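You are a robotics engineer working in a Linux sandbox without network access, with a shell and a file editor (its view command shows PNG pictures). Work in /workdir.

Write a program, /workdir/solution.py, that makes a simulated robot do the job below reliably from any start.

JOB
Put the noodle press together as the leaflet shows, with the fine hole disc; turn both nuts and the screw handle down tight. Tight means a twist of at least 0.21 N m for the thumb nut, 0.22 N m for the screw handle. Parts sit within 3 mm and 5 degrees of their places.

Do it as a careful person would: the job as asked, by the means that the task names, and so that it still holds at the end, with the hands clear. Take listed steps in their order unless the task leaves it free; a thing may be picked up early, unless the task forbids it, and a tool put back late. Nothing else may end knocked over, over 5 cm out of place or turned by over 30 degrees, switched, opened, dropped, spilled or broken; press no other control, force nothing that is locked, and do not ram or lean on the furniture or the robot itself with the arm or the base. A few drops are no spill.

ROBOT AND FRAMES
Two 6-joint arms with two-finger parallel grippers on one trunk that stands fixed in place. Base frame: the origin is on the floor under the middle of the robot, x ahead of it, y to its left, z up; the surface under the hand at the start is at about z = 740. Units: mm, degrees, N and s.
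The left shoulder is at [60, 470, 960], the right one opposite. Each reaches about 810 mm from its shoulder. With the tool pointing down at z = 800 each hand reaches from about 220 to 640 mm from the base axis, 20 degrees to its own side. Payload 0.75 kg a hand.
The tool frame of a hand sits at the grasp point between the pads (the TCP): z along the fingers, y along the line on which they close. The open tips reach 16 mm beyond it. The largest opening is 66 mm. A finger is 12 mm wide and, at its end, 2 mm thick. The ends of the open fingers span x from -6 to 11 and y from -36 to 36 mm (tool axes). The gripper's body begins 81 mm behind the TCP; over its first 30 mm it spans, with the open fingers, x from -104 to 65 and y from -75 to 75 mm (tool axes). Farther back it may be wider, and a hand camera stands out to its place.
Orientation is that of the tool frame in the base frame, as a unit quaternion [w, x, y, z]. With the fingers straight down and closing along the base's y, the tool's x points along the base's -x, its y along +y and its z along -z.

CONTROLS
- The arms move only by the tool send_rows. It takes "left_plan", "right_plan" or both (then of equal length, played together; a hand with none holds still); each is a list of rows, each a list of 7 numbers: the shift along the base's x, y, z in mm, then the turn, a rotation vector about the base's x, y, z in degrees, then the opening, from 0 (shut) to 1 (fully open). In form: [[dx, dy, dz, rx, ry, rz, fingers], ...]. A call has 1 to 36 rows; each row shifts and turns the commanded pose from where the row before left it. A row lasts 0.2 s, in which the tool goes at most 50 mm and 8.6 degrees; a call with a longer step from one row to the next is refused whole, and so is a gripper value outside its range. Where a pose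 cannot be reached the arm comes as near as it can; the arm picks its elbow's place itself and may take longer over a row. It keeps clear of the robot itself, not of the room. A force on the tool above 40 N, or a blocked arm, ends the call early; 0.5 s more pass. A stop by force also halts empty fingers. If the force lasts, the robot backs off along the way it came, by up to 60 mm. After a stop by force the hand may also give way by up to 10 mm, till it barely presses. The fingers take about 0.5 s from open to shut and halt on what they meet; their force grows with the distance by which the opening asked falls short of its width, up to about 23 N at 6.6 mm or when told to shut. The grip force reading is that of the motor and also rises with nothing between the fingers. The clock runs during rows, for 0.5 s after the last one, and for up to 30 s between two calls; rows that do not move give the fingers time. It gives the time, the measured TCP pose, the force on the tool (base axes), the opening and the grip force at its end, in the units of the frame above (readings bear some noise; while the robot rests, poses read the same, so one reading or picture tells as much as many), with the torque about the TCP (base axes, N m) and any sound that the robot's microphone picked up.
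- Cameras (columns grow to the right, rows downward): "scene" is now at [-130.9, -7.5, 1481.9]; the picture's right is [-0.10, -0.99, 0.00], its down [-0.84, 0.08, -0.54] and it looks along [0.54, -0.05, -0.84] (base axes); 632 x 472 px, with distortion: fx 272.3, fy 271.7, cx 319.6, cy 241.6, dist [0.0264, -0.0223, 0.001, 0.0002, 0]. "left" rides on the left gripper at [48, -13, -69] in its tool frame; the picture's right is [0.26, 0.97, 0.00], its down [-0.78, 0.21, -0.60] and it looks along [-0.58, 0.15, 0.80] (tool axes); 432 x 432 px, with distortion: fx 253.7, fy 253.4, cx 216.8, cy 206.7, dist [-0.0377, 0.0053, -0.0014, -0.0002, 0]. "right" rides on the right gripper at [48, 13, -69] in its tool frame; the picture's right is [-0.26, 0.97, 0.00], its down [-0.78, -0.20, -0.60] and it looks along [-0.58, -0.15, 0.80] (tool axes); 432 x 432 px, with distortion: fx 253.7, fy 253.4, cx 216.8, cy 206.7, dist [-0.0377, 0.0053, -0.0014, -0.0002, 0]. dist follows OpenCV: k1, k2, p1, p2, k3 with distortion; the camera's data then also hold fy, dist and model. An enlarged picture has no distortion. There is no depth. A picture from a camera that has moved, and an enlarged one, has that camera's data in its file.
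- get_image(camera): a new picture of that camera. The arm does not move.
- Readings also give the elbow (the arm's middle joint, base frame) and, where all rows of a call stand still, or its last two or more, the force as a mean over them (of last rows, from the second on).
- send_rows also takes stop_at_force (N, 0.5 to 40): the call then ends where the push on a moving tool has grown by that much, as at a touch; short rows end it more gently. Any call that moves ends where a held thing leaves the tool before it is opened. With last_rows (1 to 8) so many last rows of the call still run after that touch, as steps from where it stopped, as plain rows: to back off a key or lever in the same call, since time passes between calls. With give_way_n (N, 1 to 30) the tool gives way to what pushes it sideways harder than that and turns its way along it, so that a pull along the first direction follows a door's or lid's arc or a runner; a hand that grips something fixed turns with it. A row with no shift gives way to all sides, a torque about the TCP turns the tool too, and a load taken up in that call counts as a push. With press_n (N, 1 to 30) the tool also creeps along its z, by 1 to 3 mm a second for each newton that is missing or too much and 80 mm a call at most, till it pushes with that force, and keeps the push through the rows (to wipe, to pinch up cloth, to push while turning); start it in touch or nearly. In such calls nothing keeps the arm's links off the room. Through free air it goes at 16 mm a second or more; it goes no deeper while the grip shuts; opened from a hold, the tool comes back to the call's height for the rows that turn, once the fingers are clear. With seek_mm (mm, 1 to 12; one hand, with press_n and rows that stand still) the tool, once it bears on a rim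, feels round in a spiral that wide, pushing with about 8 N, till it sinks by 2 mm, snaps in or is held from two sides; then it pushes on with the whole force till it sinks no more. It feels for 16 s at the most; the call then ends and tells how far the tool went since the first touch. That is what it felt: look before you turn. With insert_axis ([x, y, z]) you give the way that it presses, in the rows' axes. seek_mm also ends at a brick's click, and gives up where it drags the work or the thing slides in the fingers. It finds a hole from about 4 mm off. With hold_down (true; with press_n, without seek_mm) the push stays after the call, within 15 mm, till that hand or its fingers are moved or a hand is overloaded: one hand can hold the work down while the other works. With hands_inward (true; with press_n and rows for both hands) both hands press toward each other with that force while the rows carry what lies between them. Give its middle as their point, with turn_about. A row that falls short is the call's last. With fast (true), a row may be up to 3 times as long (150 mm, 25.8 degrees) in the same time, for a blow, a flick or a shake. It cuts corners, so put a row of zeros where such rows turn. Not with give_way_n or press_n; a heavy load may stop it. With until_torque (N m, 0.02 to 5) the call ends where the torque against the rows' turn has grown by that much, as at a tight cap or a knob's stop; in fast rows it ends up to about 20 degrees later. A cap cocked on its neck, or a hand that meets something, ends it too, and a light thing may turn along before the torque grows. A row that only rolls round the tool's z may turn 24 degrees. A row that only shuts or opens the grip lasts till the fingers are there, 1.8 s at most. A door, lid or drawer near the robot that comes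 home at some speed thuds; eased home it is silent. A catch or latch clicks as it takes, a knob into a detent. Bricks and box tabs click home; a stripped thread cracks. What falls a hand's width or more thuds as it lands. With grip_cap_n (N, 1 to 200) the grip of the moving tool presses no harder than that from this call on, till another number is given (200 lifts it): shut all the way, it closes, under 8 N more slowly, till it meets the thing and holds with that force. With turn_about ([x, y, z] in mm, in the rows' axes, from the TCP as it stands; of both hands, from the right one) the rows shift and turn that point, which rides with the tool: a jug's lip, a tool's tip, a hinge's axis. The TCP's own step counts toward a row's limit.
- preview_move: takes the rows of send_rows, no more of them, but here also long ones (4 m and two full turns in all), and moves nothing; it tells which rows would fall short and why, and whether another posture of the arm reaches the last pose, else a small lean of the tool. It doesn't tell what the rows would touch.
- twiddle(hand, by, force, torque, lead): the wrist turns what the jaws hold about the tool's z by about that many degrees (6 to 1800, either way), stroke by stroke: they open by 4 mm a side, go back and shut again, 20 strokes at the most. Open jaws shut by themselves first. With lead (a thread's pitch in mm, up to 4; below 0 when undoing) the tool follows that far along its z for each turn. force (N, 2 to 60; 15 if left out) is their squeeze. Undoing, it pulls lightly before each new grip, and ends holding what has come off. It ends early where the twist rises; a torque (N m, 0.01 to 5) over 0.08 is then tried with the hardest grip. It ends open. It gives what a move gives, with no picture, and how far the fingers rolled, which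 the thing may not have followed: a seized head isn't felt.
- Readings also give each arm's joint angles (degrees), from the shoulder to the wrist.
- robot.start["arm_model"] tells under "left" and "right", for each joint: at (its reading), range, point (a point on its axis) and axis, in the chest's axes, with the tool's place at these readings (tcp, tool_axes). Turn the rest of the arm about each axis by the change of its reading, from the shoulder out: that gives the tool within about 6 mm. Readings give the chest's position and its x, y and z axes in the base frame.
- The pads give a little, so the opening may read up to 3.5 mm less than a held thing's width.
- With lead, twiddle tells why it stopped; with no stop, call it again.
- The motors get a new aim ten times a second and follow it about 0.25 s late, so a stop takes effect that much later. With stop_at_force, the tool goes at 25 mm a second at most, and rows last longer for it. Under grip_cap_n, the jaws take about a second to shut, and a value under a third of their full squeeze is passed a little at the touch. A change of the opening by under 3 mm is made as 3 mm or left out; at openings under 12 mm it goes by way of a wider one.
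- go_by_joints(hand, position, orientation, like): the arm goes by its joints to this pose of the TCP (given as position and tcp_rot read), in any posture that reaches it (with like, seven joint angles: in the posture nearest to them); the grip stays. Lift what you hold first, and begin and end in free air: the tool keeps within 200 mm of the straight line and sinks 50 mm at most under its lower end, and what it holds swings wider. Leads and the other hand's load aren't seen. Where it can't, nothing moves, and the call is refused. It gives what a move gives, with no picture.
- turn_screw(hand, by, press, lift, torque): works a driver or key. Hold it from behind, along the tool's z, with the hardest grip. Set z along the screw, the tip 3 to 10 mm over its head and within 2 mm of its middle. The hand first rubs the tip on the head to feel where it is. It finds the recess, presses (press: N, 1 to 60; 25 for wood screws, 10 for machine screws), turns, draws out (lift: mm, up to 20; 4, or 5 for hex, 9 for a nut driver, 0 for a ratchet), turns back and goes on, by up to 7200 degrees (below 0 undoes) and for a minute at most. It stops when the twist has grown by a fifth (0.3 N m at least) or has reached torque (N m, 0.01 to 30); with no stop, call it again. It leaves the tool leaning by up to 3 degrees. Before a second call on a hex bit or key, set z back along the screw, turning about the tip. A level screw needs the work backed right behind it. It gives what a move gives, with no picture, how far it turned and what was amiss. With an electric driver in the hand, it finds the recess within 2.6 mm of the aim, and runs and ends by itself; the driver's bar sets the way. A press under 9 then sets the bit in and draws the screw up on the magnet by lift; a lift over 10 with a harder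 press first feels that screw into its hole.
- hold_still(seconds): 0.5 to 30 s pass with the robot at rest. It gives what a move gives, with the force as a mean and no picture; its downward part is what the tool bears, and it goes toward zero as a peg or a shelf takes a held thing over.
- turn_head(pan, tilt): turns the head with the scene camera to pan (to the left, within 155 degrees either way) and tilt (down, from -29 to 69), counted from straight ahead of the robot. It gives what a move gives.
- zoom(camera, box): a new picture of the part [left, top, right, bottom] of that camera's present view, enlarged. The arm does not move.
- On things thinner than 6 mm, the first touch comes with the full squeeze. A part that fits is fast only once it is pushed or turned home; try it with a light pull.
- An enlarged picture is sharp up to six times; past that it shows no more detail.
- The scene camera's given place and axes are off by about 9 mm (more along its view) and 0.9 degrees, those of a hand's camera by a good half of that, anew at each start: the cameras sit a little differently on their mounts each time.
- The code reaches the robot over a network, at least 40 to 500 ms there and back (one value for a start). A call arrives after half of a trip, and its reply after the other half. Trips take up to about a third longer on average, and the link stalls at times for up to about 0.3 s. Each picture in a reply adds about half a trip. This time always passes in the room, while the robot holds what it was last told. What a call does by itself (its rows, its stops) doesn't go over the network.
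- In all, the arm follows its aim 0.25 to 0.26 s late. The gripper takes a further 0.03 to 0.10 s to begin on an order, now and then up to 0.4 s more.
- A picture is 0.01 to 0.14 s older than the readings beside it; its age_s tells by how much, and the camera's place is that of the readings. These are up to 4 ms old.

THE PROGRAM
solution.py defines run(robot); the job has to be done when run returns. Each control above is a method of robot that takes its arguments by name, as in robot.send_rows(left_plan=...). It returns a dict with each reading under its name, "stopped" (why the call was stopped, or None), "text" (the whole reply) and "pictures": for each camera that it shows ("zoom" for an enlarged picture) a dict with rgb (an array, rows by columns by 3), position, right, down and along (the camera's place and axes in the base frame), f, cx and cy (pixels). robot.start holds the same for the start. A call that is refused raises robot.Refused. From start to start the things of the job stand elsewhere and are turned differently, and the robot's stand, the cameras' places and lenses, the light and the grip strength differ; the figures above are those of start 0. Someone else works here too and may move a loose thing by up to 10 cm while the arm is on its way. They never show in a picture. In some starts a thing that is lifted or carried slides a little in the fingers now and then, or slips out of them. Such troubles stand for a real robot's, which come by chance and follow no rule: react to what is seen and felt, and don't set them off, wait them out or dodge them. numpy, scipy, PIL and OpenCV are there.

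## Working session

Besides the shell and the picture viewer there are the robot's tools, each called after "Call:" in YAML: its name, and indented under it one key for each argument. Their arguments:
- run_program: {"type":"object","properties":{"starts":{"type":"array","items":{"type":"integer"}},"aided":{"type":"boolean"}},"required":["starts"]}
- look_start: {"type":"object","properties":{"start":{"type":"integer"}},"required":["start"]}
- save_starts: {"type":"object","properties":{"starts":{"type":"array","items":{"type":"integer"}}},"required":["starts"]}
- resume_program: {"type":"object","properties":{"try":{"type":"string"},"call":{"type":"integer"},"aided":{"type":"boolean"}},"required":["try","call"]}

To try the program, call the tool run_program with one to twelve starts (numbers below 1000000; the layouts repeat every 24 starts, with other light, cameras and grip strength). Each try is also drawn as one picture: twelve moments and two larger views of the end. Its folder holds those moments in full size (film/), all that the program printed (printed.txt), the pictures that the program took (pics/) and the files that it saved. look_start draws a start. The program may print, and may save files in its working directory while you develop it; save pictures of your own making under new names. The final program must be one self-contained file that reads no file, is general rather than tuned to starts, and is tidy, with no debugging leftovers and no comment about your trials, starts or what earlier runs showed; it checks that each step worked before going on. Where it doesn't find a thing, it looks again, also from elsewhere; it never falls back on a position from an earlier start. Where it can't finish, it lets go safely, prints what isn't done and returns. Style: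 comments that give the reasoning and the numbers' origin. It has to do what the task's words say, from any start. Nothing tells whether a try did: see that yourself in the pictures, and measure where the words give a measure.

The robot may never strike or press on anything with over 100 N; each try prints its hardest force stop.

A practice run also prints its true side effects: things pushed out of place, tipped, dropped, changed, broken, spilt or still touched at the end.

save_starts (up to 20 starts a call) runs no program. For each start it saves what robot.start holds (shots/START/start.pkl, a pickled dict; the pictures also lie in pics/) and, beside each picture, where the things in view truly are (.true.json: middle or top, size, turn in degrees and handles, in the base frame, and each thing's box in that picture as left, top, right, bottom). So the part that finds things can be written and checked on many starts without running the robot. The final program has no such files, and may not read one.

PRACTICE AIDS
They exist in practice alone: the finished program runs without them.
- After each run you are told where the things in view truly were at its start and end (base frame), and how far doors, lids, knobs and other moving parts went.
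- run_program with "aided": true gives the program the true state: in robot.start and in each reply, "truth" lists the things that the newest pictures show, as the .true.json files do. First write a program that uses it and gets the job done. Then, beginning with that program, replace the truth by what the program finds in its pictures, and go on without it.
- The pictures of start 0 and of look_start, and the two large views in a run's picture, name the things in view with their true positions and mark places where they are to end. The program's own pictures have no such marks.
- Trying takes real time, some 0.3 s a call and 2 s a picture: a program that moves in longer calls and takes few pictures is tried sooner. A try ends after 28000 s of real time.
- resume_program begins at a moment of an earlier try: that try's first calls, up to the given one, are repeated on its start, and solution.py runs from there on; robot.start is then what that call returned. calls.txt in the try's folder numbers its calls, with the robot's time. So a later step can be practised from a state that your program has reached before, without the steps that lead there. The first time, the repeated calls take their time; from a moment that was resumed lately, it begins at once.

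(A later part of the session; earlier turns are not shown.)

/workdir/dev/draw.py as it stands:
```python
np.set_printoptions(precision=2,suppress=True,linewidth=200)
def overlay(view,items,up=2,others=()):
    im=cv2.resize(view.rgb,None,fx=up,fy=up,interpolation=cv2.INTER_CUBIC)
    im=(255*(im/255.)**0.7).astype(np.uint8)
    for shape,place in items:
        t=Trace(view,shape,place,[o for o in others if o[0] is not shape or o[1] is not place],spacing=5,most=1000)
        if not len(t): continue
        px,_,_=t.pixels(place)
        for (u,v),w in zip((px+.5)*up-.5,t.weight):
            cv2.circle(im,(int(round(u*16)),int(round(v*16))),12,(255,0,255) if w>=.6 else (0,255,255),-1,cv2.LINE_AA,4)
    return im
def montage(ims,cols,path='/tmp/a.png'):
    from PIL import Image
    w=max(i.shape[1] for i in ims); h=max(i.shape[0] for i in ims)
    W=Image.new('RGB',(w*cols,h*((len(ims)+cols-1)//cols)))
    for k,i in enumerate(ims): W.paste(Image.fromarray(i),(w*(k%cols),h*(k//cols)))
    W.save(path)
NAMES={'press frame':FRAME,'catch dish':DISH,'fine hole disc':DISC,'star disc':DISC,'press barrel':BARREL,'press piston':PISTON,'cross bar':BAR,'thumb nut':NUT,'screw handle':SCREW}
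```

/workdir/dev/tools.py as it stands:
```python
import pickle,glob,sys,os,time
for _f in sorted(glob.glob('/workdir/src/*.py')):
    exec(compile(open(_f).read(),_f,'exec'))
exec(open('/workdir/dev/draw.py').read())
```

```bash
cd /workdir; cat src/87_handle* src/88_thread*
```

```text
# ---------------------------------------------------------------- taking and putting

def check_way_up(rig, arm, thing):
    """From afar, a nut or the bar looks much the same either way up; from near, one of the two fits better."""
    def merit(fit):
        return fit.merit * min(1, 0.5 + colour_share(view, colours(view), thing.kind, fit.place)[0])

    view = rig.picture(arm.camera, thing)
    doubt = rig.belief.expect(thing, arm.camera)[1] + np.diag(np.square([2, 2, 2, 3, 3, 2]))
    starts = [thing.place] + [thing.place @ turned_about(pose(), z * UP, (180, 0, 0))
                              for z in (thing.shape.middle[2], thing.kind.bulk[0, 2])]
    same, *overs = (locate(view, thing.shape, start, doubt, rig.blockers(view, thing)) for start in starts)
    over = max(overs, key=merit)
    if merit(over) > max(merit(same), 0.5):
        thing.put(None, over.place, [2, 2, 1, 2, 2, 2])
        raise Trouble(f"the {thing.name} lies the other way up")


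def approach(rig, arm, thing, grip):
    """Brings the open fingers round a thing, looking again as they come nearer."""
    def over(height):
        tool = thing.place @ grip.hold
        return shifted(tool, height * way_out(tool, grip.backward))

    rig.travel(arm, arm.reach(over(60)))
    if thing.moved and thing.parent is None and thing.kind in FROM_BELOW:
        check_way_up(rig, arm, thing)
    rig.confirm(arm.camera, thing)
    arm.glide(over(30), 12)
    rig.confirm(arm.camera, thing)
    for _ in range(3):
        arm.settle(over(16), -10 * way_out(arm.place, grip.backward))
        rig.confirm(arm.camera, thing)
        if norm(gap(arm.place, over(16))[:2]) < 1:
            break
    arm.glide(over(0), 5)


def holds(arm, width):
    """The pads give, so the opening reads up to 3.5 mm less than the width that they hold."""
    return max(width - 4.5, 0.4) < arm.reading("opening") < width + 2


def look_at_load(rig, arm):
    """Finds how the thing lies in the fingers. It may have slid along the pads, or swung between them."""
    thing = arm.load
    if not holds(arm, arm.held.width):
        rig.forget(thing)
        raise Trouble(f"the {thing.name} is no longer in the fingers")
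    for doubt in (1, 4):
        thing.loosen([doubt, 0.2, doubt, doubt, 2 * doubt, doubt / 2], arm.place)
        if rig.look(arm.camera, thing):
            return
    view, pads = arm.camera.shoot(), apply(arm.place, (2, 0, 9))
    doubt, blockers = np.diag(np.square([4, 4, 4, 5, 5, 5])), rig.blockers(view, thing)
    starts = [turned_about(thing.place, pads, angle * arm.place[:3, 1]) for angle in range(-90, 91, 10)]
    starts += [shifted(thing.place, -slid * UP) for slid in (8, 16, 24)]
    fits = [locate(view, thing.shape, start, doubt, blockers) for start in starts]
    # A pose in which little of the thing shows fits too easily.
    best = max(fits, key=lambda fit: fit.merit * (fit.count > 0.4 * max(other.count for other in fits)))
    if best.merit < 0.5:
        raise Trouble(f"the {thing.name} is not as it should be in the fingers")
    thing.put(arm, best.place, [3, 1, 3, 2, 4, 2], arm.place)
    rig.observe(view, thing, start=best.place)


def as_planned(arm, hold):
    """Whether the held thing lies within 4 mm and 8 degrees of this hold."""
    return norm(gap(arm.load.place @ hold, arm.place) * (1, 1, 1, 0.5, 0.5, 0.5)) < 4


def grasp(rig, arm, thing, grip):
    arm.grip(grip.opening)
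    approach(rig, arm, thing, grip)
    if thing.kind is DISC and hole_count(arm.camera.shoot(thing.outline), thing) < FEW_HOLES:
        raise WrongDisc("that is not the fine hole disc")
    if lowest_tip(arm.place, grip.opening) < TABLE + 1:
        arm.push(shifted(arm.place, -2.5 * UP))
    arm.grip(0)
    if not holds(arm, grip.width):
        raise Trouble(f"the fingers missed the {thing.name}")
    # Closing draws the thing to the middle between the fingers.
    thing.put(arm, thing.place, [1, 1.5, 1, 2, 2, 1], arm.place)
    arm.load, arm.held, thing.raised, thing.refuted = thing, grip, 0.0, []
    arm.relax()


def pick(rig, arm, thing, grip):
    if arm.load is thing:
        return
    # What has toppled is held off its middle, so it is lifted till it would hang free if it swung.
    height = HOVER if grip.backward else 60 if thing.toppled else 25
    rig.park(rig.other(arm))
    grasp(rig, arm, thing, grip)
    start = shifted(arm.place, arm.overreach(arm.place, thing.kind))
    if norm(gap(arm.place, start)) > 3:
        arm.glide(shifted(start, 3 * UP), 5)
    # Under a load the stretched arm sags by up to 2 cm; each move makes up for what the last one lacked.
    lifted = shifted(start, height * UP)
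    for _ in range(3):
        arm.glide(lifted, 6)
        if gap(arm.place, lifted)[2] < (4 if grip.backward else 8):
            break
    if gap(arm.place, lifted)[2] > 20:
        let_go(arm, None, thing.place, flat(3, 3))
        raise Trouble(f"the {arm.hand} hand does not lift the {thing.name}")
    look_at_load(rig, arm)


def turn_over(rig, thing):
    """Takes a thing that lies upside down, and passes it to the other hand, which so has it the right way up."""
    takes = sorted(Planner(rig, thing, choice=FROM_BELOW[thing.kind]).options(rig.arms), key=rating)
    arm, grip = next(((arm, grip) for _, arm, grip in takes if meeting(rig, thing, arm, grip.hold)[2]), (None, None))
    if grip:
        pick(rig, arm, thing, grip)
        _, tool, grip = meeting(rig, thing, arm, arm.hold.hold)
    if not grip:
        raise Trouble(f"the {thing.name} cannot be turned over")
    rig.travel(arm, arm.reach(tool))
    look_at_load(rig, arm)
    arm.rest()
    grasp(rig, rig.other(arm), thing, grip)
    arm.load = None
    arm.grip(released(arm.held))
    arm.glide(shifted(arm.place, 50 * way_out(arm.place, True)), 6)
    look_at_load(rig, rig.other(arm))
    rig.park(arm)


def let_go(arm, parent, place, sigma):
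    """Opens the fingers; the thing is then taken to lie at that place."""
    arm.relax()
    arm.load.put(parent, place, sigma)
    arm.load = None
    arm.grip(released(arm.held))


def misfit(thing, seat):
    """How far a thing is from its seat: sideways, in height, and in tilt."""
    off = inv(seat.place) @ thing.place
    return norm(off[:2, 3]), off[2, 3], tilt_of(off)


def seated(thing, seat):
    aside, height, tilt = misfit(thing, seat)
    # The tilt of a flat thing is seen only to some degrees, but one that is cocked also stands high.
    return thing.parent is seat.parent and aside < 3 and -5 < height < 3 and tilt < 7


def inspect(rig, arm, thing, doubt, views=1):
    """Finds how a thing sits on the frame, in so many pictures from farther off and from different sides."""
    frame, seen = thing.root, 0
    for arm, rolls in itertools.product((arm, rig.other(arm)), ((-30, 0, 30), (-150, -120, 120, 150), (-90, -60, 60, 90))):
        if seen == views:
            break
        rig.park(rig.other(arm))
        q = rig.vantage(arm, thing.outline, 230, rolls, but=thing)
        if q is not None:
            rig.travel(arm, q)
            arm.grip(WIDEST)
            rig.confirm(arm.camera, frame)
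            thing.loosen(np.multiply(doubt, not seen))
            seen += thing in rig.look(arm.camera, frame, thing, points=thing.outline)
    if not seen:
        rig.forget(thing)
        raise Trouble(f"the {thing.name} is not where it was put")


def lay_down(rig, arm, seat):
    """Puts the held thing on the table."""
    thing = arm.load
    rig.travel(arm, arm.reach(seat.way(inv(thing.local))[0]))
    look_at_load(rig, arm)
    _, hover, down = seat.way(inv(thing.local))
    arm.glide(hover, 8)
    for depth in (4, 9):
        if arm.push(shifted(down, -depth * UP))[2] < -2.5:
            break
    if misfit(thing, seat)[1] > 8:
        raise Trouble(f"something lies where the {thing.name} was to go")
    let_go(arm, None, shifted(seat.place, gap(seat.place, thing.place)[:3] * (1, 1, 0)), flat(3, 3))
    arm.glide(shifted(arm.place, 30 * way_out(arm.place)), 8)
    rig.confirm(arm.camera, thing)


def set_down(rig, arm):
    """Lowers what the hand holds, however that hangs, on the freest spot within reach, till it touches."""
    thing, obstacles = arm.load, rig.obstacles(arm)
    # It may fall over, so the spots are well inside the table's edge and the scene camera's view.
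    spots = grid(np.arange(rig.near + 110, 580, 35), np.arange(-420, 421, 35), [TABLE + 10])
    for spot in sorted(spots, key=lambda spot: -obstacles.room(np.array([[*spot, 0]]), table=False, enough=130)):
        for roll in (0, 90, -90):
            tool = upright(*spot, bearing(spot - arm.link.shoulder) + roll) @ aimed((0, 0, 0), 0)
            height = min(apply(tool @ thing.local, thing.kind.balls[:, :3])[:, 2].min(), lowest_tip(tool, WIDEST))
            way = [shifted(tool, (TABLE + by - height) * UP) for by in (70, *range(20, -21, -5))]
            if arm.strain([way[0], way[4]], obstacles, load=thing.kind) < 3:
                rig.travel(arm, arm.reach(way[0]))
                for tool in way[1:]:
                    if arm.push(tool, 5)[2] < -5:
                        break
                let_go(arm, None, thing.place, flat(10, 10))
                arm.glide(way[0], 8)
                rig.forget(thing)
                return
    raise Trouble(f"there is no room to put the {thing.name} down")


def bring(rig, arm, seat):
    """Carries the held thing to just over the rim of its seat."""
    def way():
        return seat.way(inv(arm.load.local))

    hold = inv(arm.load.local)
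    rig.travel(arm, arm.reach(way()[0]))
    look_at_load(rig, arm)
    if not as_planned(arm, hold) and np.isinf(Planner(rig, arm.load).strain(arm, arm.hold, seat)):
        raise Trouble(f"the {arm.load.name} has slid in the fingers")
    for k in range(1, len(way()) - 1):
        rig.confirm(arm.camera, seat.parent.root)
        arm.glide(way()[k], 10)
    rig.confirm(arm.camera, seat.parent.root)


def line_up(rig, arm, seat, within):
    """Brings the held thing to rest over the rim, true to a picture that shows it together with its seat."""
    def hover():
        return seat.way(inv(thing.local))[-2]

    thing = arm.load
    # What counts is the part of it that meets the rim: for the bar, that is its two ends.
    rim = [(-STUD, 0, 0), (STUD, 0, 0)] if thing.kind is BAR else [(0, 0, 0)]
    for _ in range(5):
        arm.settle(hover(), within=min(within, 0.7))
        thing.loosen([0.3, 0.1, 0.3, 0.2, 0.5, 0.2], arm.place)
        points = np.r_[thing.outline, thing.outline - (HOVER + 12) * UP, [seat.place[:3, 3]]]
        seen = rig.look(arm.camera, seat.parent, thing, points=points)
        if thing not in seen:
            look_at_load(rig, arm)
        if seat.parent not in seen:  # a nut hides all of the frame that is near it
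            rig.confirm(arm.camera, seat.parent.root)
        off = apply(thing.place, rim) - apply(hover() @ thing.local, rim)
        if np.linalg.norm(off[:, :2], axis=1).max() < within:
            break


def lower(rig, arm, seat, within):
    """Lowers the held thing into its seat. Where it is caught on the rim, it is lifted and lined up again,
    from the third time on a little to each side in turn."""
    def height():
        return (arm.place - seat.way(inv(arm.load.local))[-1])[2, 3]

    beyond = 4 if seat.plumb else 0 if seat.drop else 2
    for aside in (0, 0, *ring_of(1.5 * within, 0, 5)[[0, 2, 4, 1, 3]]):
        line_up(rig, arm, seat._replace(local=shifted(seat.local, aside)), within)
        start, depth = arm.place, height()
        # The joints are soft, about 0.6 N a millimetre, so a few millimetres beyond a touch press but lightly.
        for down in [down for down in (HOVER + 7, HOVER + 12) if down < depth] + [depth + beyond]:
            short = arm.push(shifted(start, -down * UP))
            if short[2] < -9:
                break
        if height() < 4.5:
            return
        arm.push(start)
    raise Trouble(f"the {arm.load.name} does not go in")


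def tamp(rig, arm, disc, seat):
    """A disc may wedge aslant in the ring. A fingertip on its high edge tips it flat; which edge that is
    hardly shows from above, so each side is pressed in turn."""
    def tips(turn, spot):
        tool = pose(turn=turn) @ aimed((0, 0, 0), 0, x=3.2)
        return shifted(tool, apply(seat.place, spot) - lowest_tip(tool, 0) * UP)

    spots, obstacles = ring_of(15, 4, 6), Obstacles(rig.layout(but=[disc]))
    turns = [rot((0, 0, yaw)) @ rot((0, tilt, 0)) for yaw in range(0, 360, 20) for tilt in (0, -15, 15, -30, 30)]
    strain, turn = min(((arm.strain([tips(turn, spot + 24 * UP) for spot in spots], obstacles, 0, 8), turn)
                        for turn in turns), key=rating)
    if np.isfinite(strain):
        rig.park(rig.other(arm))
        rig.travel(arm, arm.reach(tips(turn, 70 * UP)))
        arm.grip(0)
        rig.confirm(arm.camera, seat.parent)
        for spot in spots:
            arm.settle(tips(turn, spot + 26 * UP), within=1.5)
            arm.push(tips(turn, spot))
            arm.push(tips(turn, spot + 26 * UP), 6)
        disc.put(seat.parent, seat.place, flat(0.5))


def see_to(rig, arm, thing, seat, views):
    """Takes a better look at a part that does not seem to sit right."""
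    if thing.kind is DISC:
        tamp(rig, arm, thing, seat)
    inspect(rig, arm, thing, [2, 2, 3, 4, 4, 1], views)


def insert(rig, arm, seat, within):
    """Lowers the held thing, which is over the rim of its seat, lets go and sees how it sits."""
    thing = arm.load
    lower(rig, arm, seat, within)
    if seat.plumb:
        # A nut or the screw stays on the start of its thread, with the fingers round it.
        let_go(arm, seat.parent, thing.place, [1.5, 1.5, 2, 3, 3, 0.5])
    elif seat.sideways:
        let_go(arm, seat.parent, seat.place, flat(2, 0.5))
        arm.glide(shifted(arm.place, 45 * way_out(arm.place, True)), 5)
    else:
        let_go(arm, seat.parent, seat.place, [1.5, 1.5, 2, 3, 3, 0.5])
        arm.glide(shifted(arm.place, 25 * way_out(arm.place)), 6)
        rig.confirm(arm.camera, thing.root)
        if not (rig.look(arm.camera, thing) and seated(thing, seat)):
            see_to(rig, arm, thing, seat, views=1)


def centre(rig, arm, dish, seat, within, allowed):
    """Nothing guides the dish to the middle of the base, and it may shift as the fingers open. So it is measured
    from two sides, and taken again till it lies within allowed, which grows with each try."""
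    for allowed in (*np.linspace(allowed, 2.4, 4), np.inf):
        inspect(rig, arm, dish, flat(2.5), views=2)
        options = list(Planner(rig, dish).options(rig.arms)) if allowed < misfit(dish, seat)[0] < 20 else []
        if not options:
            return
        _, arm, grip = min(options, key=rating)
        pick(rig, arm, dish, grip)
        insert(rig, arm, seat.turned(DISH, yaw_of(dish.place) - yaw_of(seat.place)), within)


def pull(rig, frame, haul, stretch):
    """Pinches the post and pulls the frame along one stretch, leg by leg, or till the post creeps in the fingers."""
    def post(place):
        return apply(place, (haul.post, 0, PINCH))

    def before(distance):
        return shifted(hold, post(frame.place) - post(stretch[0]) + distance * way_off(hold))

    def check(good, mishap):
        # The fingers are wedges: the deeper the post of 14 mm lies between them, the less their opening reads.
        if not (good and 6 < arm.reading("opening") < 16):
            raise Trouble(mishap)

    arm, hold = haul.arm, pinch(rig, haul, frame, stretch)[1]
    if hold is None:
        raise Trouble("the fingers do not get at the frame's post")
    arm.grip(36)
    rig.travel(arm, arm.reach(before(55)))
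    rig.confirm(arm.camera, frame)
    arm.settle(before(28), -10 * way_off(hold), within=1.5)
    rig.confirm(arm.camera, frame)
    arm.glide(before(0), 5)
    try:
        arm.grip(0)
        check(True, "the fingers missed the post")
        start, lag = shifted(arm.place, -post(frame.place)), np.zeros(3)
        for place in [*stretch[2:-1:2], *stretch[-1:] * 4]:
            was = arm.place
            # The frame takes up to 25 N, under which the soft arm trails its command by up to 10 cm.
            # Each leg allows for the last one's lag.
            lag = arm.push(shifted(start, post(place) + lag), 5) * (1, 1, 0)
            frame.local = towed(frame.place, haul.post, gap(was, arm.place)[:3] * (1, 1, 0))
            frame.loosen([3, 3, 1, 1, 1, 3])
            rig.confirm(arm.camera, frame)
            check(tilt_of(frame.place) < 6 and norm(lag) < 125, "the frame does not follow")
            crept = (apply(arm.place, (2, 0, TIP - BITE)) - post(frame.place)) @ way_off(hold)
            if not -14 < crept < 7 or norm(post(frame.place) - post(stretch[-1])) < 6:
                break
    finally:
        arm.relax()
        arm.grip(36)
        arm.glide(shifted(arm.place, 45 * way_off(hold)), 8)
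        frame.put(None, FRAME.lying(*frame.place[:2, 3], yaw_of(frame.place)), flat(4, 3))
    rig.confirm(arm.camera, frame)


def drag(rig, frame, haul):
    """Takes the frame along a haul's path, with a new hold on its post for each stretch."""
    post = (haul.post, 0, PINCH)
    track = np.array([apply(place, post) for place in haul.path])
    rig.park(rig.other(haul.arm))
    for _ in range(10):
        path = [frame.place]
        for point in track[cdist(track, [apply(frame.place, post)]).argmin() + 1:]:
            path.append(towed(path[-1], haul.post, (point - apply(path[-1], post)) * (1, 1, 0)))
        if len(path) < 2 + workable(haul.arm, frame.place, 8):
            return
        pull(rig, frame, haul, stretches(path)[0])
    raise Trouble("the frame does not follow")
# ---------------------------------------------------------------- screwing home

# grip is how the fingers take it from above, lift how far they rise to go back round it, and tight the twist asked for.
Thread = collections.namedtuple("Thread", "pitch grip lift tight")
THREADS = {NUT: Thread(1.25, GRIPS[NUT][0]._replace(opening=42), 0, 0.21),
           SCREW: Thread(1.75, Grip(aimed(HANDLE, 6, x=0), 18, 38, 0, True), 24, 0.22)}
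ROLL = 158.0  # how far the wrist is turned either way


def fold(rig, arm, frame):
    """Swings the held screw in line with the fingers."""
    screw = arm.load
    for _ in range(3):
        if in_line(screw.local):
            return
        strain, way = folding(arm, frame, screw.local, rig.obstacles(arm))
        if np.isinf(strain):
            break
        rig.travel(arm, arm.reach(way[0]))
        look_at_load(rig, arm)
        rig.confirm(arm.camera, frame)
        way = folding(arm, frame, screw.local, rig.obstacles(arm))[1]
        arm.glide(way[1], 8)
        try:
            arm.follow([arm.reach(tool, arm.goal) for tool in way[2:-2]], learn=0)
        finally:
            arm.glide(way[-2], 5)
        handle = apply(screw.place, HANDLE)
        screw.put(arm, turned_about(screw.place, handle, swing(screw.place[:3, 2], UP)), [1.5, 0.5, 1, 1, 4, 1],
                  pose(handle, arm.place[:3, :3]))
        arm.glide(way[-1], 10)
        look_at_load(rig, arm)
    if not in_line(screw.local):
        raise Trouble("the screw does not swing upright in the fingers")


def over_thread(arm, thing):
    """The tool's pose for a stroke: upright over the thing, with the wrist wound back as far as it can be."""
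    tool = thing.place @ THREADS[thing.kind].grip.hold
    tool = turned_about(tool, apply(tool, (0, 0, 10)), swing(tool[:3, 2], -UP))
    q = arm.link.inverse(tool)
    if q is None:
        raise Trouble(f"the {arm.hand} hand does not reach the {thing.name}")
    # The handle can be taken again after each half turn, a nut at any turn.
    room = q[5] - arm.errors[5] + ROLL
    return tool @ spun(-room + (room % 180 if thing.kind is SCREW else 0))


def look_at_thread(rig, arm, thing, seat):
    """Tells whether the thing is seen. If not at once, the frame may have shifted, or the thing sit cocked."""
    for doubt in ([0.4, 0.4, 1, 0.5, 0.5, 5], [1.5, 1.5, 2, 6, 6, 10]):
        thing.loosen(doubt)
        if thing in rig.look(arm.camera, seat.parent, thing, points=np.r_[thing.outline, [seat.place[:3, 3]]]):
            return True
        rig.confirm(arm.camera, seat.parent)
    return False


def take_again(rig, arm, thing, seat):
    """Winds the open hand back and shuts it on the thing."""
    thread = THREADS[thing.kind]
    if norm(gap(arm.place, over_thread(arm, thing))[:2]) > 12:
        rig.travel(arm, arm.reach(shifted(over_thread(arm, thing), 45 * UP)))
        rig.confirm(arm.camera, seat.parent)
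    else:
        if thread.lift:
            arm.glide(shifted(arm.place, thread.lift * UP), 10)
        arm.roll(arm.reach(over_thread(arm, thing))[5], fast=True)
    arm.grip(thread.grip.opening)
    seen = look_at_thread(rig, arm, thing, seat)
    # The joints sag and creep, so the hand is set right for each stroke.
    tool = over_thread(arm, thing)
    if gap(tool, arm.place)[2] > 12:
        if norm(gap(arm.place, tool)[:2]) > 2:
            arm.settle(shifted(tool, 22 * UP), within=1.0)
        arm.glide(tool, 6)
    if norm(gap(arm.place, tool) * (1, 1, 0.4, 0.5, 0.5, 0.1)) > (3 if thread.lift else 1.5):
        arm.settle(tool, within=1.0)
    arm.rest()
    arm.grip(0)
    if not holds(arm, thread.grip.width):
        if not seen:
            rig.forget(thing)
        raise Trouble(f"the fingers missed the {thing.name} on its thread")


def tighten(arm, idle):
    """Turns on by small steps, and gives the greatest twist beyond the idle one. At about 0.35 N m the pads slip
    and begin to creep off sideways, so it ends at 0.31, or when the twist falls. Under 0.24 a fall only means
    that they pass over one of a nut's ribs."""
    most = 0.0
    for _ in range(12):
        arm.follow([arm.goal + (0, 0, 0, 0, 0, turn) for turn in (1.5, 3)], learn=0)
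        most = max(most, arm.twist - idle)
        if most > 0.31 or most > max(0.24, arm.twist - idle + 0.1):
            break
    arm.relax()
    return most


def screw_home(rig, arm, thing, seat):
    """Turns a thing that stands on its thread down, stroke by stroke, till it is tight."""
    thread, idle, twists, heights = THREADS[thing.kind], [0.06], [], []
    rig.park(rig.other(arm))
    # A nut takes about 7 strokes, the screw 12. The twist is read to some 0.03 N m, hence the margin.
    for _ in range(24):
        take_again(rig, arm, thing, seat)
        # A stop takes a quarter of a second, so the last turns are made slowly.
        start = arm.q[5]
        heights.append(misfit(thing, seat)[1])
        near = heights[-1] < thread.pitch * (ROLL - start) / 360 + 1.8
        if arm.roll(ROLL, learn=0, fast=not near, until_torque=0.1 if near else 0.2):
            twists.append(tighten(arm, np.median(idle)))
        else:
            idle.append(arm.twist)
        turn = arm.q[5] - start
        # The stroke sets it straight on its thread, even if it sat cocked.
        height = max(heights[-1] - thread.pitch * turn / 360, 0)
        thing.put(seat.parent, seat.place @ upright(0, 0, height, yaw_of(thing.local) - turn), [0.4, 0.4, 0.7, 1, 1, 2])
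        arm.grip(thread.grip.opening)
        stuck = len(heights) > 8 and heights[-9] - heights[-1] < 1
        if max(twists, default=0) > thread.tight + 0.07 or len(twists) == 4 or stuck:
            break
    arm.glide(shifted(arm.place, 30 * UP), 8)
    look_at_thread(rig, arm, thing, seat)
    if not seated(thing, seat):
        raise Trouble(f"the {thing.name} does not go down its thread")
    if max(twists, default=0) < thread.tight:
        raise Trouble(f"the {thing.name} is not tight")
```

```bash
cd /workdir; cat dev/show.py dev/ck.py dev/harness.py dev/log.py; cat src/75_find*; ls runs | tail -20
```

```text
# usage: show.py run call [call...]  -> /tmp/a.png with overlays
exec(open('/workdir/dev/tools.py').read())
K={k.name:k for k in list(globals().values()) if isinstance(k,Kind)}
class C: place=np.eye(4); arm=None
ims=[]; up=float(os.environ.get('UP',1)); d=sorted(glob.glob('/workdir/runs/'+sys.argv[1]+'*'))[0]
for n in sys.argv[2:]:
    e=pickle.load(open(d+'/ov/%04d.pkl'%int(n),'rb')); C.place=e['place']
    v=View(dict(rgb=cv2.imdecode(e['jpg'],1),f=e['f'],cx=e['cx'],cy=e['cy']),C)
    it=[(K[k].shape,p) for k,p in e['things']]+[(jaws(o),p) for o,p in e['jaws']]
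    im=overlay(v,[] if os.environ.get('RAW') else it,up,it); cv2.putText(im,'%s %s %s'%(n,e['name'],e['ok']),(3,14),0,.5,(255,0,0),1); ims.append(im)
montage(ims,min(len(ims),int(os.environ.get('COLS',3))))
# offline helpers: load a checkpoint and a saved panorama
exec(open('/workdir/dev/tools.py').read())
np.set_printoptions(precision=1,suppress=True,linewidth=200)
def load(path):
    class U(pickle.Unpickler):
        def persistent_load(s,k): return None if k=='robot' else eval(k)
        def find_class(s,m,n): return globals()[n] if n in globals() and not m.startswith(('numpy','scipy','builtins','collections')) else super().find_class(m,n)
    return U(open(glob.glob('/workdir/runs/'+path)[0],'rb')).load()
def pano(job,path,times=4.5):
    cam=job.rig.head; rgb=cv2.imread(glob.glob('/workdir/runs/'+path)[0])[...,::-1]
    pixel=cam.sees(np.r_[grid(*ZONE.T, (TABLE, TABLE + 100)), [[850, 0, TABLE + 290]]])[0]; low=pixel.min(0).clip(0,cam.size)
    c=((cam.whole.cx, cam.whole.cy) - low) * times
    return View(dict(rgb=rgb,f=cam.whole.f*times,cx=c[0],cy=c[1]),cam)
# ======== DEV HARNESS ========
import pickle,time,os,traceback,json,resource,builtins
exec(open('/workdir/dev/draw.py').read())
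LOGF=None
def print(*a,**k):
    global LOGF
    LOGF=LOGF or open('log.txt','a',buffering=1)
    builtins.print(*a,**k,file=LOGF)
def say(*a): builtins.print(*a,flush=True); print(*a)
class Spy:
    def __init__(s,robot): s._r=robot; s.start=robot.start; s.n=0; s.truth={}; s.t=0; s._note(robot.start); s.f=open('readings.txt','a',buffering=1)
    def _note(s,r):
        s.t=r.get('time',s.t)
        if r.get('truth'): s.now=r['truth']; s.truth.update({t['name']+(str(i) if 'nut' in t['name'] else ''):t for i,t in enumerate(r['truth'])})
    def __getattr__(s,name):
        f=getattr(s._r,name)
        if name=='Refused': return f
        def g(**kw):
            s.n+=1; r=f(**kw); s._note(r)
            if name!='zoom':
                h='left' if 'left_plan' in kw else 'right'
                s.f.write(json.dumps([s.n,s.t,h,len(kw.get(h+'_plan',[])),*[r.get(h+'_'+k) for k in('position','joint angles','ft_force','torque','opening','finger_force')],r.get('stopped')])+'\n')
            if r.get('stopped'): print('  !! stop at call',s.n,name,r['stopped'])
            if 'heard' in r.get('text','').lower(): print('  !! sound at',s.n,[l for l in r['text'].split('\n') if 'heard' in l.lower()])
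            return r
        return g
SPY=None; LOGV=[]
_fitted=Rig.fitted
def fitted(self,*a,**k):
    f=_fitted(self,*a,**k); LOGV[:]=[f]; return f
Rig.fitted=fitted
_observe=Rig.observe
def observe(self,view,node,*a,**k):
    before=node.place; cam=view.camera
    ok=_observe(self,view,node,*a,**k); f=LOGV[-1]
    name=getattr(node,'name','fingers'); d=gap(before,f.place)
    tr=''
    if "now" in SPY.__dict__ and node not in self.arms:
        T=[t for t in SPY.now if NAMES.get(t['name']) is node.kind]
        if T:
            t=min(T,key=lambda t:norm(node.middle-t['centre'])); tr=' err %s tilt %.1f/%s'%(np.round(node.middle-t['centre'],1),tilt_of(node.place),t.get('tilt'))
    print('    [%d] %s sees %-7s %s sc %.2f n %d sur %.1f d %s%s'%(SPY.n,cam.name,name,'ok' if ok else 'NO',f.score,f.count,f.surprise,np.round(d,1),tr))
    os.makedirs('ov',exist_ok=True); big=view.width>700
    if not big or not os.path.exists('ov/%04d.pkl'%SPY.n) or not ok:
        pickle.dump(dict(jpg=cv2.imencode('.jpg',view.rgb,[cv2.IMWRITE_JPEG_QUALITY,95])[1],f=view.f,cx=view.cx,cy=view.cy,place=view.place,cam=cam.name,
            things=[(t.kind.name,t.place) for t in self.things],jaws=[(a.opening,a.place) for a in self.arms],name=name,fit=f.place,ok=ok,prior=before,
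            spread=self.belief.expect(node,cam)[1],truth=SPY.__dict__.get('now')),open('ov/%04d.pkl'%SPY.n,'wb'))
    return ok
Rig.observe=observe
_settle=Arm.settle
def settle(self,tool,*a,**k):
    n=SPY.n; _settle(self,tool,*a,**k); print('    settle %s in %d: %s'%(self.hand,SPY.n-n,gap(self.place,tool)))
Arm.settle=settle
def _globals():
    return {k:v for k,v in globals().items() if isinstance(v,(Kind,type)) and getattr(v,'__module__',None)==Kind.__module__}
def checkpoint(job,label=''):
    G=_globals(); ids={id(v):k for k,v in G.items()}; ids.update({id(v.shape):k+'.shape' for k,v in G.items() if isinstance(v,Kind)})
    class P(pickle.Pickler):
        def persistent_id(s,o): return 'robot' if o is job.rig.robot else ids.get(id(o))
    job.rig.last={k:v for k,v in job.rig.last.items() if k!='pictures'}
    with open('ck_%d.pkl'%SPY.n,'wb') as f: P(f).dump(job)
    print('== checkpoint',SPY.n,label,'t=%.0f cpu=%.0f'%(SPY.t,time.process_time()))
def restore(path):
    class U(pickle.Unpickler):
        def persistent_load(s,k): return SPY if k=='robot' else eval(k)
    job=U(open(path,'rb')).load(); SPY.n=int(path.split('_')[-1][:-4])
    r0=[a.read for a in job.rig.arms]
    job.rig.call('hold_still',seconds=0.5)
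    print('restored; arms off by',[gap(r,a.read) for r,a in zip(r0,job.rig.arms)])
    return job
def spy(robot):
    global SPY
    SPY=Spy(robot); return SPY
def truth(*names):
    for t in SPY.__dict__.get('now',[]):
        if any(n in t['name'].split() for n in names) and t['centre'][2]>758 or t['centre'][2]<700: print('    TRUTH',*[v for k,v in t.items() if k not in('box','size')])
def guarded(job,f):
    try: f()
    except Exception:
        checkpoint(job,'CRASH'); raise
np.set_printoptions(precision=1,suppress=True,linewidth=200)
# ======== DEV LOGGING ========
def _wrap(name,before=None,after=None,owner=None):
    G=globals(); f=getattr(owner,name) if owner else G[name]
    def g(*a,**k):
        if before: before(*a,**k)
        r=f(*a,**k)
        if after: after(r,*a,**k)
        return r
    setattr(owner,name,g) if owner else G.__setitem__(name,g)
def T(): return '[%d t=%.0f]'%(SPY.n,SPY.t)
def tr(thing): truth(thing.kind.name,'frame')
EV=[]
def ev(s): EV.append(s)
_wrap('pick',lambda rig,a,t,g:print(T(),'PICK',t.name,a.hand,'from',t.place[:3,3],'tilt %.0f'%tilt_of(t.place@g.hold@pose(turn=(180,0,0))),'w',g.width,'back',g.backward),
      lambda r,rig,a,t,g:print(T(),'  picked',a.reading('opening'),a.reading('finger_force'),'in hand',gap(inv(g.hold),t.local)))
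_wrap('lay_down',lambda rig,a,s:(print(T(),'LAY',a.load.name,s.place[:3,3]),ev('lay '+a.load.name)))
_wrap('set_down',lambda rig,a:(print(T(),'SETDOWN',a.load.name),ev('SETDOWN '+a.load.name)))
_wrap('bring',lambda rig,a,s:print(T(),'BRING',a.load.name))
_wrap('drag',lambda rig,f,h:(print(T(),'HAUL',h.arm.hand,h.post,len(h.path),gap(h.path[0],h.path[-1]),[t.name for t in h.in_way]),ev('haul %s %d'%(h.arm.hand,10*len(h.path)))),lambda r,rig,f,h:(print(T(),'  hauled',gap(h.path[-1],f.place)),truth('frame','dish')))
_wrap('pull',lambda rig,f,h,s:print(T(),' PULL',len(s),gap(s[0],s[-1]),'cost %.1f'%pinch(rig,h,f,s)[0]),lambda r,rig,f,h,s:(print(T(),'  pulled',gap(s[-1],f.place)),ev('pull')))
_wrap('line_up',None,lambda r,rig,arm,seat,w:print(T(),'  lined',gap(seat.way(inv(arm.load.local))[-2],arm.place)))
_wrap('push',None,lambda r,arm,*a,**k:print('    push short',r,arm.reading('ft_force')),Arm)
_wrap('let_go',lambda arm,parent,*a:print(T(),'  let go',arm.load.name,parent and (inv(parent.place)@arm.load.place)[:3,3],'tilt %.1f'%tilt_of(arm.load.place),'tool',parent and (inv(parent.place)@arm.place)[:3,3]))
def _insp(r,rig,arm,thing,*a,**k):
    print(T(),'  inspected',thing.name,thing.local[:3,3],'tilt %.1f'%tilt_of(thing.local),'world',gap(thing.root.place,thing.place)[:2]); tr(thing)
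    ev('%s@%.1f'%(thing.name,norm(thing.local[:2,3])))
_wrap('inspect',None,_insp)
_wrap('insert',None,lambda r,rig,arm,seat,w:print(T(),'  inserted'))
_wrap('take_again',None,lambda r,rig,arm,thing,seat:print(T(),'  stroke',thing.name,np.array(misfit(thing,seat)),'off',gap(arm.place,over_thread(arm,thing)),'open',arm.reading('opening'),arm.reading('finger_force')))
_tighten=tighten
def tighten(arm,idle):
    ser=[]; f=arm.follow
    def note():
        y=''
        if 'now' in SPY.__dict__ and os.environ.get('YAW','1'):
            SPY.zoom(camera=arm.hand,box=[100,150,330,380]); c=[t for t in SPY.now if t['name'] in('thumb nut','screw handle')]
            if c: y='/%.0f'%min(c,key=lambda t:norm((arm.place[:3,3]-t['centre'])[:2]))['yaw']
        ser.append('%.0f:%.2f%s'%(arm.q[5],arm.twist,y))
    def follow(*a,**k):
        r=f(*a,**k); note(); return r
    note(); arm.follow=follow
    try: r=_tighten(arm,idle)
    finally: del arm.follow
    note()
    print(T(),'  TWIST %.2f idle %.2f'%(r,idle),arm.reading('opening'),arm.reading('finger_force'),' '.join(ser)); ev('%.2f'%r)
    return r
_wrap('fold',None,lambda r,rig,arm,f:print(T(),'  folded %.1f'%norm(swing(-arm.load.local[:3,2],UP)),apply(arm.load.local,HANDLE)))
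_wrap('advance',lambda job,thing,*a:checkpoint(job,thing.name),lambda r,job,thing,s,w:(print(T(),'ADVANCED',thing.name,r,np.array(misfit(thing,s))),r and ev('['+thing.name+']')),Job)
_wrap('rehearse',None,lambda r,job,h=None:print('  rehearsed',h and (h.arm.hand,len(h.path)),r[0],'%.1f'%r[1]),Job)
_wrap('wake',None,lambda r,job:print(T(),'WOKE near',job.rig.near,'missing',[t.name for t in job.loose+[job.leaflet] if t not in job.rig.things]),Job)
_wrap('forget',lambda rig,t:print(T(),'  FORGET',t.name,t.place[:3,3]),None,Rig)
_wrap('back_out',lambda rig,a:(print(T(),'  BACK OUT'),ev('backout')),None,Rig)
_wrap('sweep',lambda job,t,*a:(print(T(),'  SWEEP',t.name),ev('sweep')),None,Job)
_wrap('put_aside',lambda job,a:print(T(),'  PUT ASIDE'),None,Job)
def _cap(job,*a,**k):
    if SPY.t>float(os.environ.get('CAP',2900)): raise SystemError('TIME CAP')
_wrap('survey',_cap,None,Job)
_ti=Trouble.__init__
def _trouble(self,*a):
    _ti(self,*a); print(T(),'TROUBLE',*a); ev('!%d %s'%(SPY.n,*a))
Trouble.__init__=_trouble
_hc=hole_count
def hole_count(*a):
    n=_hc(*a); print('    holes',n); return n
_init=Job.__init__
def _remember(job,robot):
    global JOB
    JOB=job; _init(job,robot)
Job.__init__=_remember
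def _end(job):
    say('; '.join(EV)[-1500:])
    say(T(),'END cpu %.0f rss %d'%(time.process_time(),resource.getrusage(resource.RUSAGE_SELF).ru_maxrss/1024),'pending',[s[0].name for s in job.pending()])
_run=run
def run(robot):
    try: _run(spy(robot))
    except SystemError: ev('TIME CAP')
    except Exception:
        print(traceback.format_exc()); checkpoint(JOB,'CRASH'); raise
    finally: _end(JOB)
def resume(robot,path):
    spy(robot); job=restore(path)
    def go():
        try: job.build()
        except Trouble as t: print('Giving up',t)
        job.leave()
    try: guarded(job,go)
    finally: _end(job)
_wrap('turn_over',lambda rig,t:(print(T(),'TURN OVER',t.name),ev('turnover '+t.name)),lambda r,rig,t:print(T(),'  turned over',t.local[:3,3],tilt_of(t.local)))
_wrap('grasp',None,lambda r,rig,a,t,g:print(T(),'  grasped',a.hand,a.reading('opening'),a.reading('finger_force')))
# ---------------------------------------------------------------- finding things anywhere on the table

ZONE = np.array([[220, -640], [760, 640]])  # the part of the table that the arms can work on


def colours(view):
    """Masks for the parts' colours, judged against the table's white in the same picture."""
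    smooth = cv2.blur(view.rgb, (3, 3))
    pixel = view.project(grid(np.arange(340, 620, 12), np.arange(-600, 600, 12), [TABLE]))
    pixel = pixel[view.inside(pixel)]
    table = view.sample(pixel, smooth) if len(pixel) > 50 else smooth[::9, ::9].reshape(-1, 3)
    white = table[table.sum(1) >= np.quantile(table.sum(1), 0.6)].mean(0).astype(np.float32) + 2
    red, green, blue = ((smooth[..., k] + np.float32(2)) / white[k] for k in range(3))
    # Red and blue over green are about 0.7 and 0.8 for the paint, 1.4 and 0.3 for brass and wood,
    # and 1.8 and 0.7 for the handle.
    masks = {"green": red < 0.88 * green, "brass": (blue < 0.58 * green) & (red > 1.05 * green),
             "red": (red > 1.4 * green) & (blue > 0.45 * green)}
    return {**masks, "grey": ~(masks["green"] | masks["brass"] | masks["red"])}


def near_edge(view):
    """The x at which the white top begins."""
    xs = np.arange(ZONE[0, 0], 450, 3.0)
    blue = view.sample(view.project(grid(xs, np.arange(-450, 451, 30), [TABLE])).reshape(len(xs), -1, 2))[..., 2]
    level = np.quantile(blue, 0.6, axis=1)
    return xs[np.argmax(level > 0.85 * level.max())]


def colour_share(view, masks, kind, place, offsets=np.zeros((1, 3))):
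    """The share of a kind's spots that show their colour (for its worst colour), at each shifted place."""
    shares = []
    for colour, spots in kind.underside if place[2, 2] < -0.5 else kind.spots:
        u, v = view.project(apply(place, spots) + offsets[:, None]).astype(int).transpose(2, 0, 1)
        inside = (u >= 0) & (u < view.width) & (v >= 0) & (v < view.height)
        shares.append((masks[colour][v * inside, u * inside] & inside).mean(1))
    return np.min(shares, 0)


def scan(view, masks, kind, lies, ground, blockers, zone):
    """Tries a kind at every place in the zone, in each of these lies; gives the likely poses, the best first.
    ground tells the height of what it would lie on."""
    cell = 0.2 * (view.eye[2] - TABLE) + 20
    found = []
    for x, y in itertools.product(*(np.arange(a + cell / 2, b + cell / 2, cell) for a, b in zone.T)):
        centre = np.array([x, y, TABLE])
        if view.local(centre)[2] < 60 or not view.inside(view.project(centre), -cell * view.scale(centre) / 2):
            continue
        # Coarse enough that the thing spans some 60 pixels; steps of two of those, or 6 degrees, still hit its edges.
        shrink = int(np.clip(round(min(kind.shape.size, 260) * view.scale(centre) / 60), 1, 6))
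        steps = np.arange(-cell / 2, cell / 2, 2 * shrink / view.scale(centre))
        offsets = grid(steps, steps, [0])
        offsets[:, 2] = ground(centre + offsets)
        for lie in lies:
            place = shifted(lie, centre)
            share = colour_share(view, masks, kind, place, offsets)
            some, share = offsets[share > 0.45], share[share > 0.45]
            if not len(some):
                continue
            place, some = shifted(place, some.mean(0)), some - some.mean(0)
            trace = Trace(view, kind.shape, place, spacing=2 * shrink, most=60, whole=True)
            maps = view.edge_maps(shrink)
            u, v = ((view.project(apply(place, trace.points) + some[:, None]) + 0.5) / shrink).astype(int).transpose(2, 0, 1)
            edges = maps[trace.directions(place), v.clip(0, maps.shape[1] - 1), u.clip(0, maps.shape[2] - 1)]
            score = edges @ trace.weight / trace.weight.sum() * (1 + share)
            for _ in range(2):
                best = score.argmax()
                found.append((score[best], shifted(place, some[best])))
                score[np.linalg.norm(some - some[best], axis=1) < 25] = 0
    places = []
    for _, place in sorted(found, key=lambda item: -item[0]):
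        if all(norm(gap(place, other) * (1, 1, 1, 0.2, 0.2, 0.2)) > 15 for other in places):
            spots = apply(place, np.vstack([spots for _, spots in kind.spots]))
            if hidden(spots, view.eye, blockers).mean() < 0.6:
                places.append(place)
                if len(places) == 8:
                    break
    return places


FEW_HOLES = 13  # the fine disc has 37, of which fingers and glare may hide half; the other has one star


def hole_count(view, disc):
    """How many dark holes a disc shows within its plain rim."""
    steps = np.arange(-24, 24, 0.25)
    face = view.sample(view.project(apply(disc.place, grid(steps, steps, [3]))).reshape(len(steps), -1, 2))
    face = face[..., 0] - face[..., 2]  # brass is far more red than blue; what shows through a hole is not
    # Holes of about 3 mm stand out as dips between blurs of 0.7 and 2 mm.
    dips = cv2.GaussianBlur(face, (0, 0), 8) - cv2.GaussianBlur(face, (0, 0), 3)
    radius = np.hypot(*np.meshgrid(steps, steps))
    deepest = (dips == cv2.dilate(dips, np.ones((13, 13)))) & (radius < 20)
    return int((dips[deepest] > 0.35 * dips[deepest].max()).sum())
044_start127
044_start128
044_start74
044_start98
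045_start120
045_start125
045_start129
045_start130
045_start131
045_start145
045_start147
045_start148
045_start150
045_start98
046_start146
046_start149
046_start152
046_start153
046_start154
046_start155
```

```bash
cd /workdir; python3 dev/show.py 046_start149 108 && echo ok; grep -n -B12 -A25 "775" runs/046_start149/log.txt | head -120
```

```text
ok
97-    [108] scene sees frame   ok sc 0.74 n 570 sur 0.9 d [ 2.1  0.7 -2.4 -0.  -0.   0. ] err [-1.2  4.1 -0. ] tilt 0.2/0
98-    [108] scene sees bar     ok sc 0.93 n 261 sur 0.0 d [-0.  -0.  -0.2 -0.  -0.  -0. ] err [-0.3  1.9  6.1] tilt 0.1/0
99-    [108] scene sees dish    ok sc 0.79 n 289 sur 0.0 d [-0.2 -0.2 -0.  -0.   0.   0. ] err [-2.8  3.1  0. ] tilt 0.1/0
100-    [108] scene sees screw   ok sc 0.70 n 118 sur 0.0 d [ 0.2 -0.1 -0.4 -0.   0.   0. ] err [-1.2  2.1 -0.4] tilt 93.0/93
101-    [108] scene sees barrel  ok sc 0.80 n 147 sur 0.9 d [-1.4 -0.8  2.4 -0.   0.  -0. ] err [-2.8  2.7  0. ] tilt 0.1/0
102-    [108] scene sees block   ok sc 0.84 n 163 sur 0.2 d [-0.7  0.2  1.2  0.   0.   0. ]
103-    [108] scene sees disc    ok sc 0.91 n 60 sur 0.0 d [-0.1  0.  -0.1  0.  -0.  -0. ] err [-4.1  2.6  0.5] tilt 0.0/0
104-    [108] scene sees disc    ok sc 0.91 n 60 sur 0.0 d [-0.1  0.1 -0.3  0.  -0.  -0.6] err [-3.4  2.4  0.5] tilt 0.0/0
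105-    [108] scene sees first nut ok sc 0.89 n 50 sur 0.0 d [ 0.1 -0.  -0.2 -0.   0.  -0. ] err [-2.4  3.   1.9] tilt 0.0/0
106-    [108] scene sees second nut ok sc 0.88 n 48 sur 0.0 d [ 0.1 -0.  -0.2  0.   0.  -0.1] err [-1.4  2.5  1.9] tilt 0.0/0
107-    [108] scene sees piston  ok sc 0.53 n 62 sur 0.0 d [ 0.5  0.  -0.   0.2  0.1 -0.5] err [323.2 411.8   0.9] tilt 102.2/103
108-== checkpoint 108 toppled t=156 cpu=68
109:[108 t=156] piston toppled True [775.2 473.8 757.9] [ 0.3 -0.9 -0.2] [([452.0, 62.0, 757.0], 103)]
110-NO MOVE
111-    [120] scene sees frame   ok sc 0.75 n 570 sur 0.8 d [ 1.8  0.6 -2.2 -0.  -0.  -0. ] err [-1.1  4.1 -0. ] tilt 0.2/0
112-    [120] scene sees bar     ok sc 0.93 n 261 sur 0.0 d [ 0.1 -0.  -0.2 -0.  -0.  -0. ] err [-0.3  1.9  6.1] tilt 0.1/0
113-    [120] scene sees dish    ok sc 0.80 n 289 sur 0.0 d [-0.1 -0.2  0.  -0.   0.   0. ] err [-2.8  3.1  0. ] tilt 0.1/0
114-    [120] scene sees screw   ok sc 0.72 n 118 sur 0.0 d [ 0.3  0.  -0.4 -0.   0.  -0. ] err [-1.2  2.3 -0.4] tilt 93.0/93
115-    [120] scene sees barrel  ok sc 0.81 n 147 sur 0.9 d [-1.4 -0.9  2.5 -0.   0.   0.1] err [-2.9  2.7  0. ] tilt 0.1/0
116-    [120] scene sees block   ok sc 0.85 n 163 sur 0.2 d [-0.7  0.2  1.2  0.   0.   0. ]
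117-    [120] scene sees piston  ok sc 0.57 n 62 sur 0.0 d [2.9 1.1 0.1 0.1 0.  0.1] err [326.2 412.9   1. ] tilt 102.2/103
118-    [120] scene sees disc    ok sc 0.91 n 60 sur 0.0 d [ 0.   0.  -0.1  0.  -0.   0. ] err [-4.1  2.6  0.5] tilt 0.0/0
119-    [120] scene sees disc    ok sc 0.90 n 60 sur 0.0 d [ 0.   0.  -0.2  0.   0.  -0. ] err [-3.5  2.4  0.5] tilt 0.0/0
120-    [120] scene sees first nut ok sc 0.95 n 50 sur 0.0 d [ 0.1  0.1 -0.2 -0.   0.   0. ] err [-2.4  3.   1.9] tilt 0.0/0
121-    [120] scene sees second nut ok sc 0.90 n 48 sur 0.0 d [ 0.1  0.1 -0.2  0.   0.   0.2] err [-1.5  2.5  1.9] tilt 0.0/0
122-Traceback (most recent call last):
123-  File "solution.py", line 3135, in run
124-    try: job.recover(True); job.survey(); topple(job,t,k); break
125-                                          ~~~~~~^^^^^^^^^
126-  File "solution.py", line 3118, in topple
127-    _,A,g=min(Planner(rig,t).options(rig.arms),key=rating)
128-          ~~~^^^^^^^^^^^^^^^^^^^^^^^^^^^^^^^^^^^^^^^^^^^^^
129-ValueError: min() iterable argument is empty
130-
131-== checkpoint 120 CRASH t=156 cpu=70
132-!94 a thing slipped out of the fingers
133-[120 t=156] END cpu 70 rss 249 pending ['dish', 'disc', 'barrel', 'piston', 'bar', 'first nut', 'second nut', 'screw']
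```

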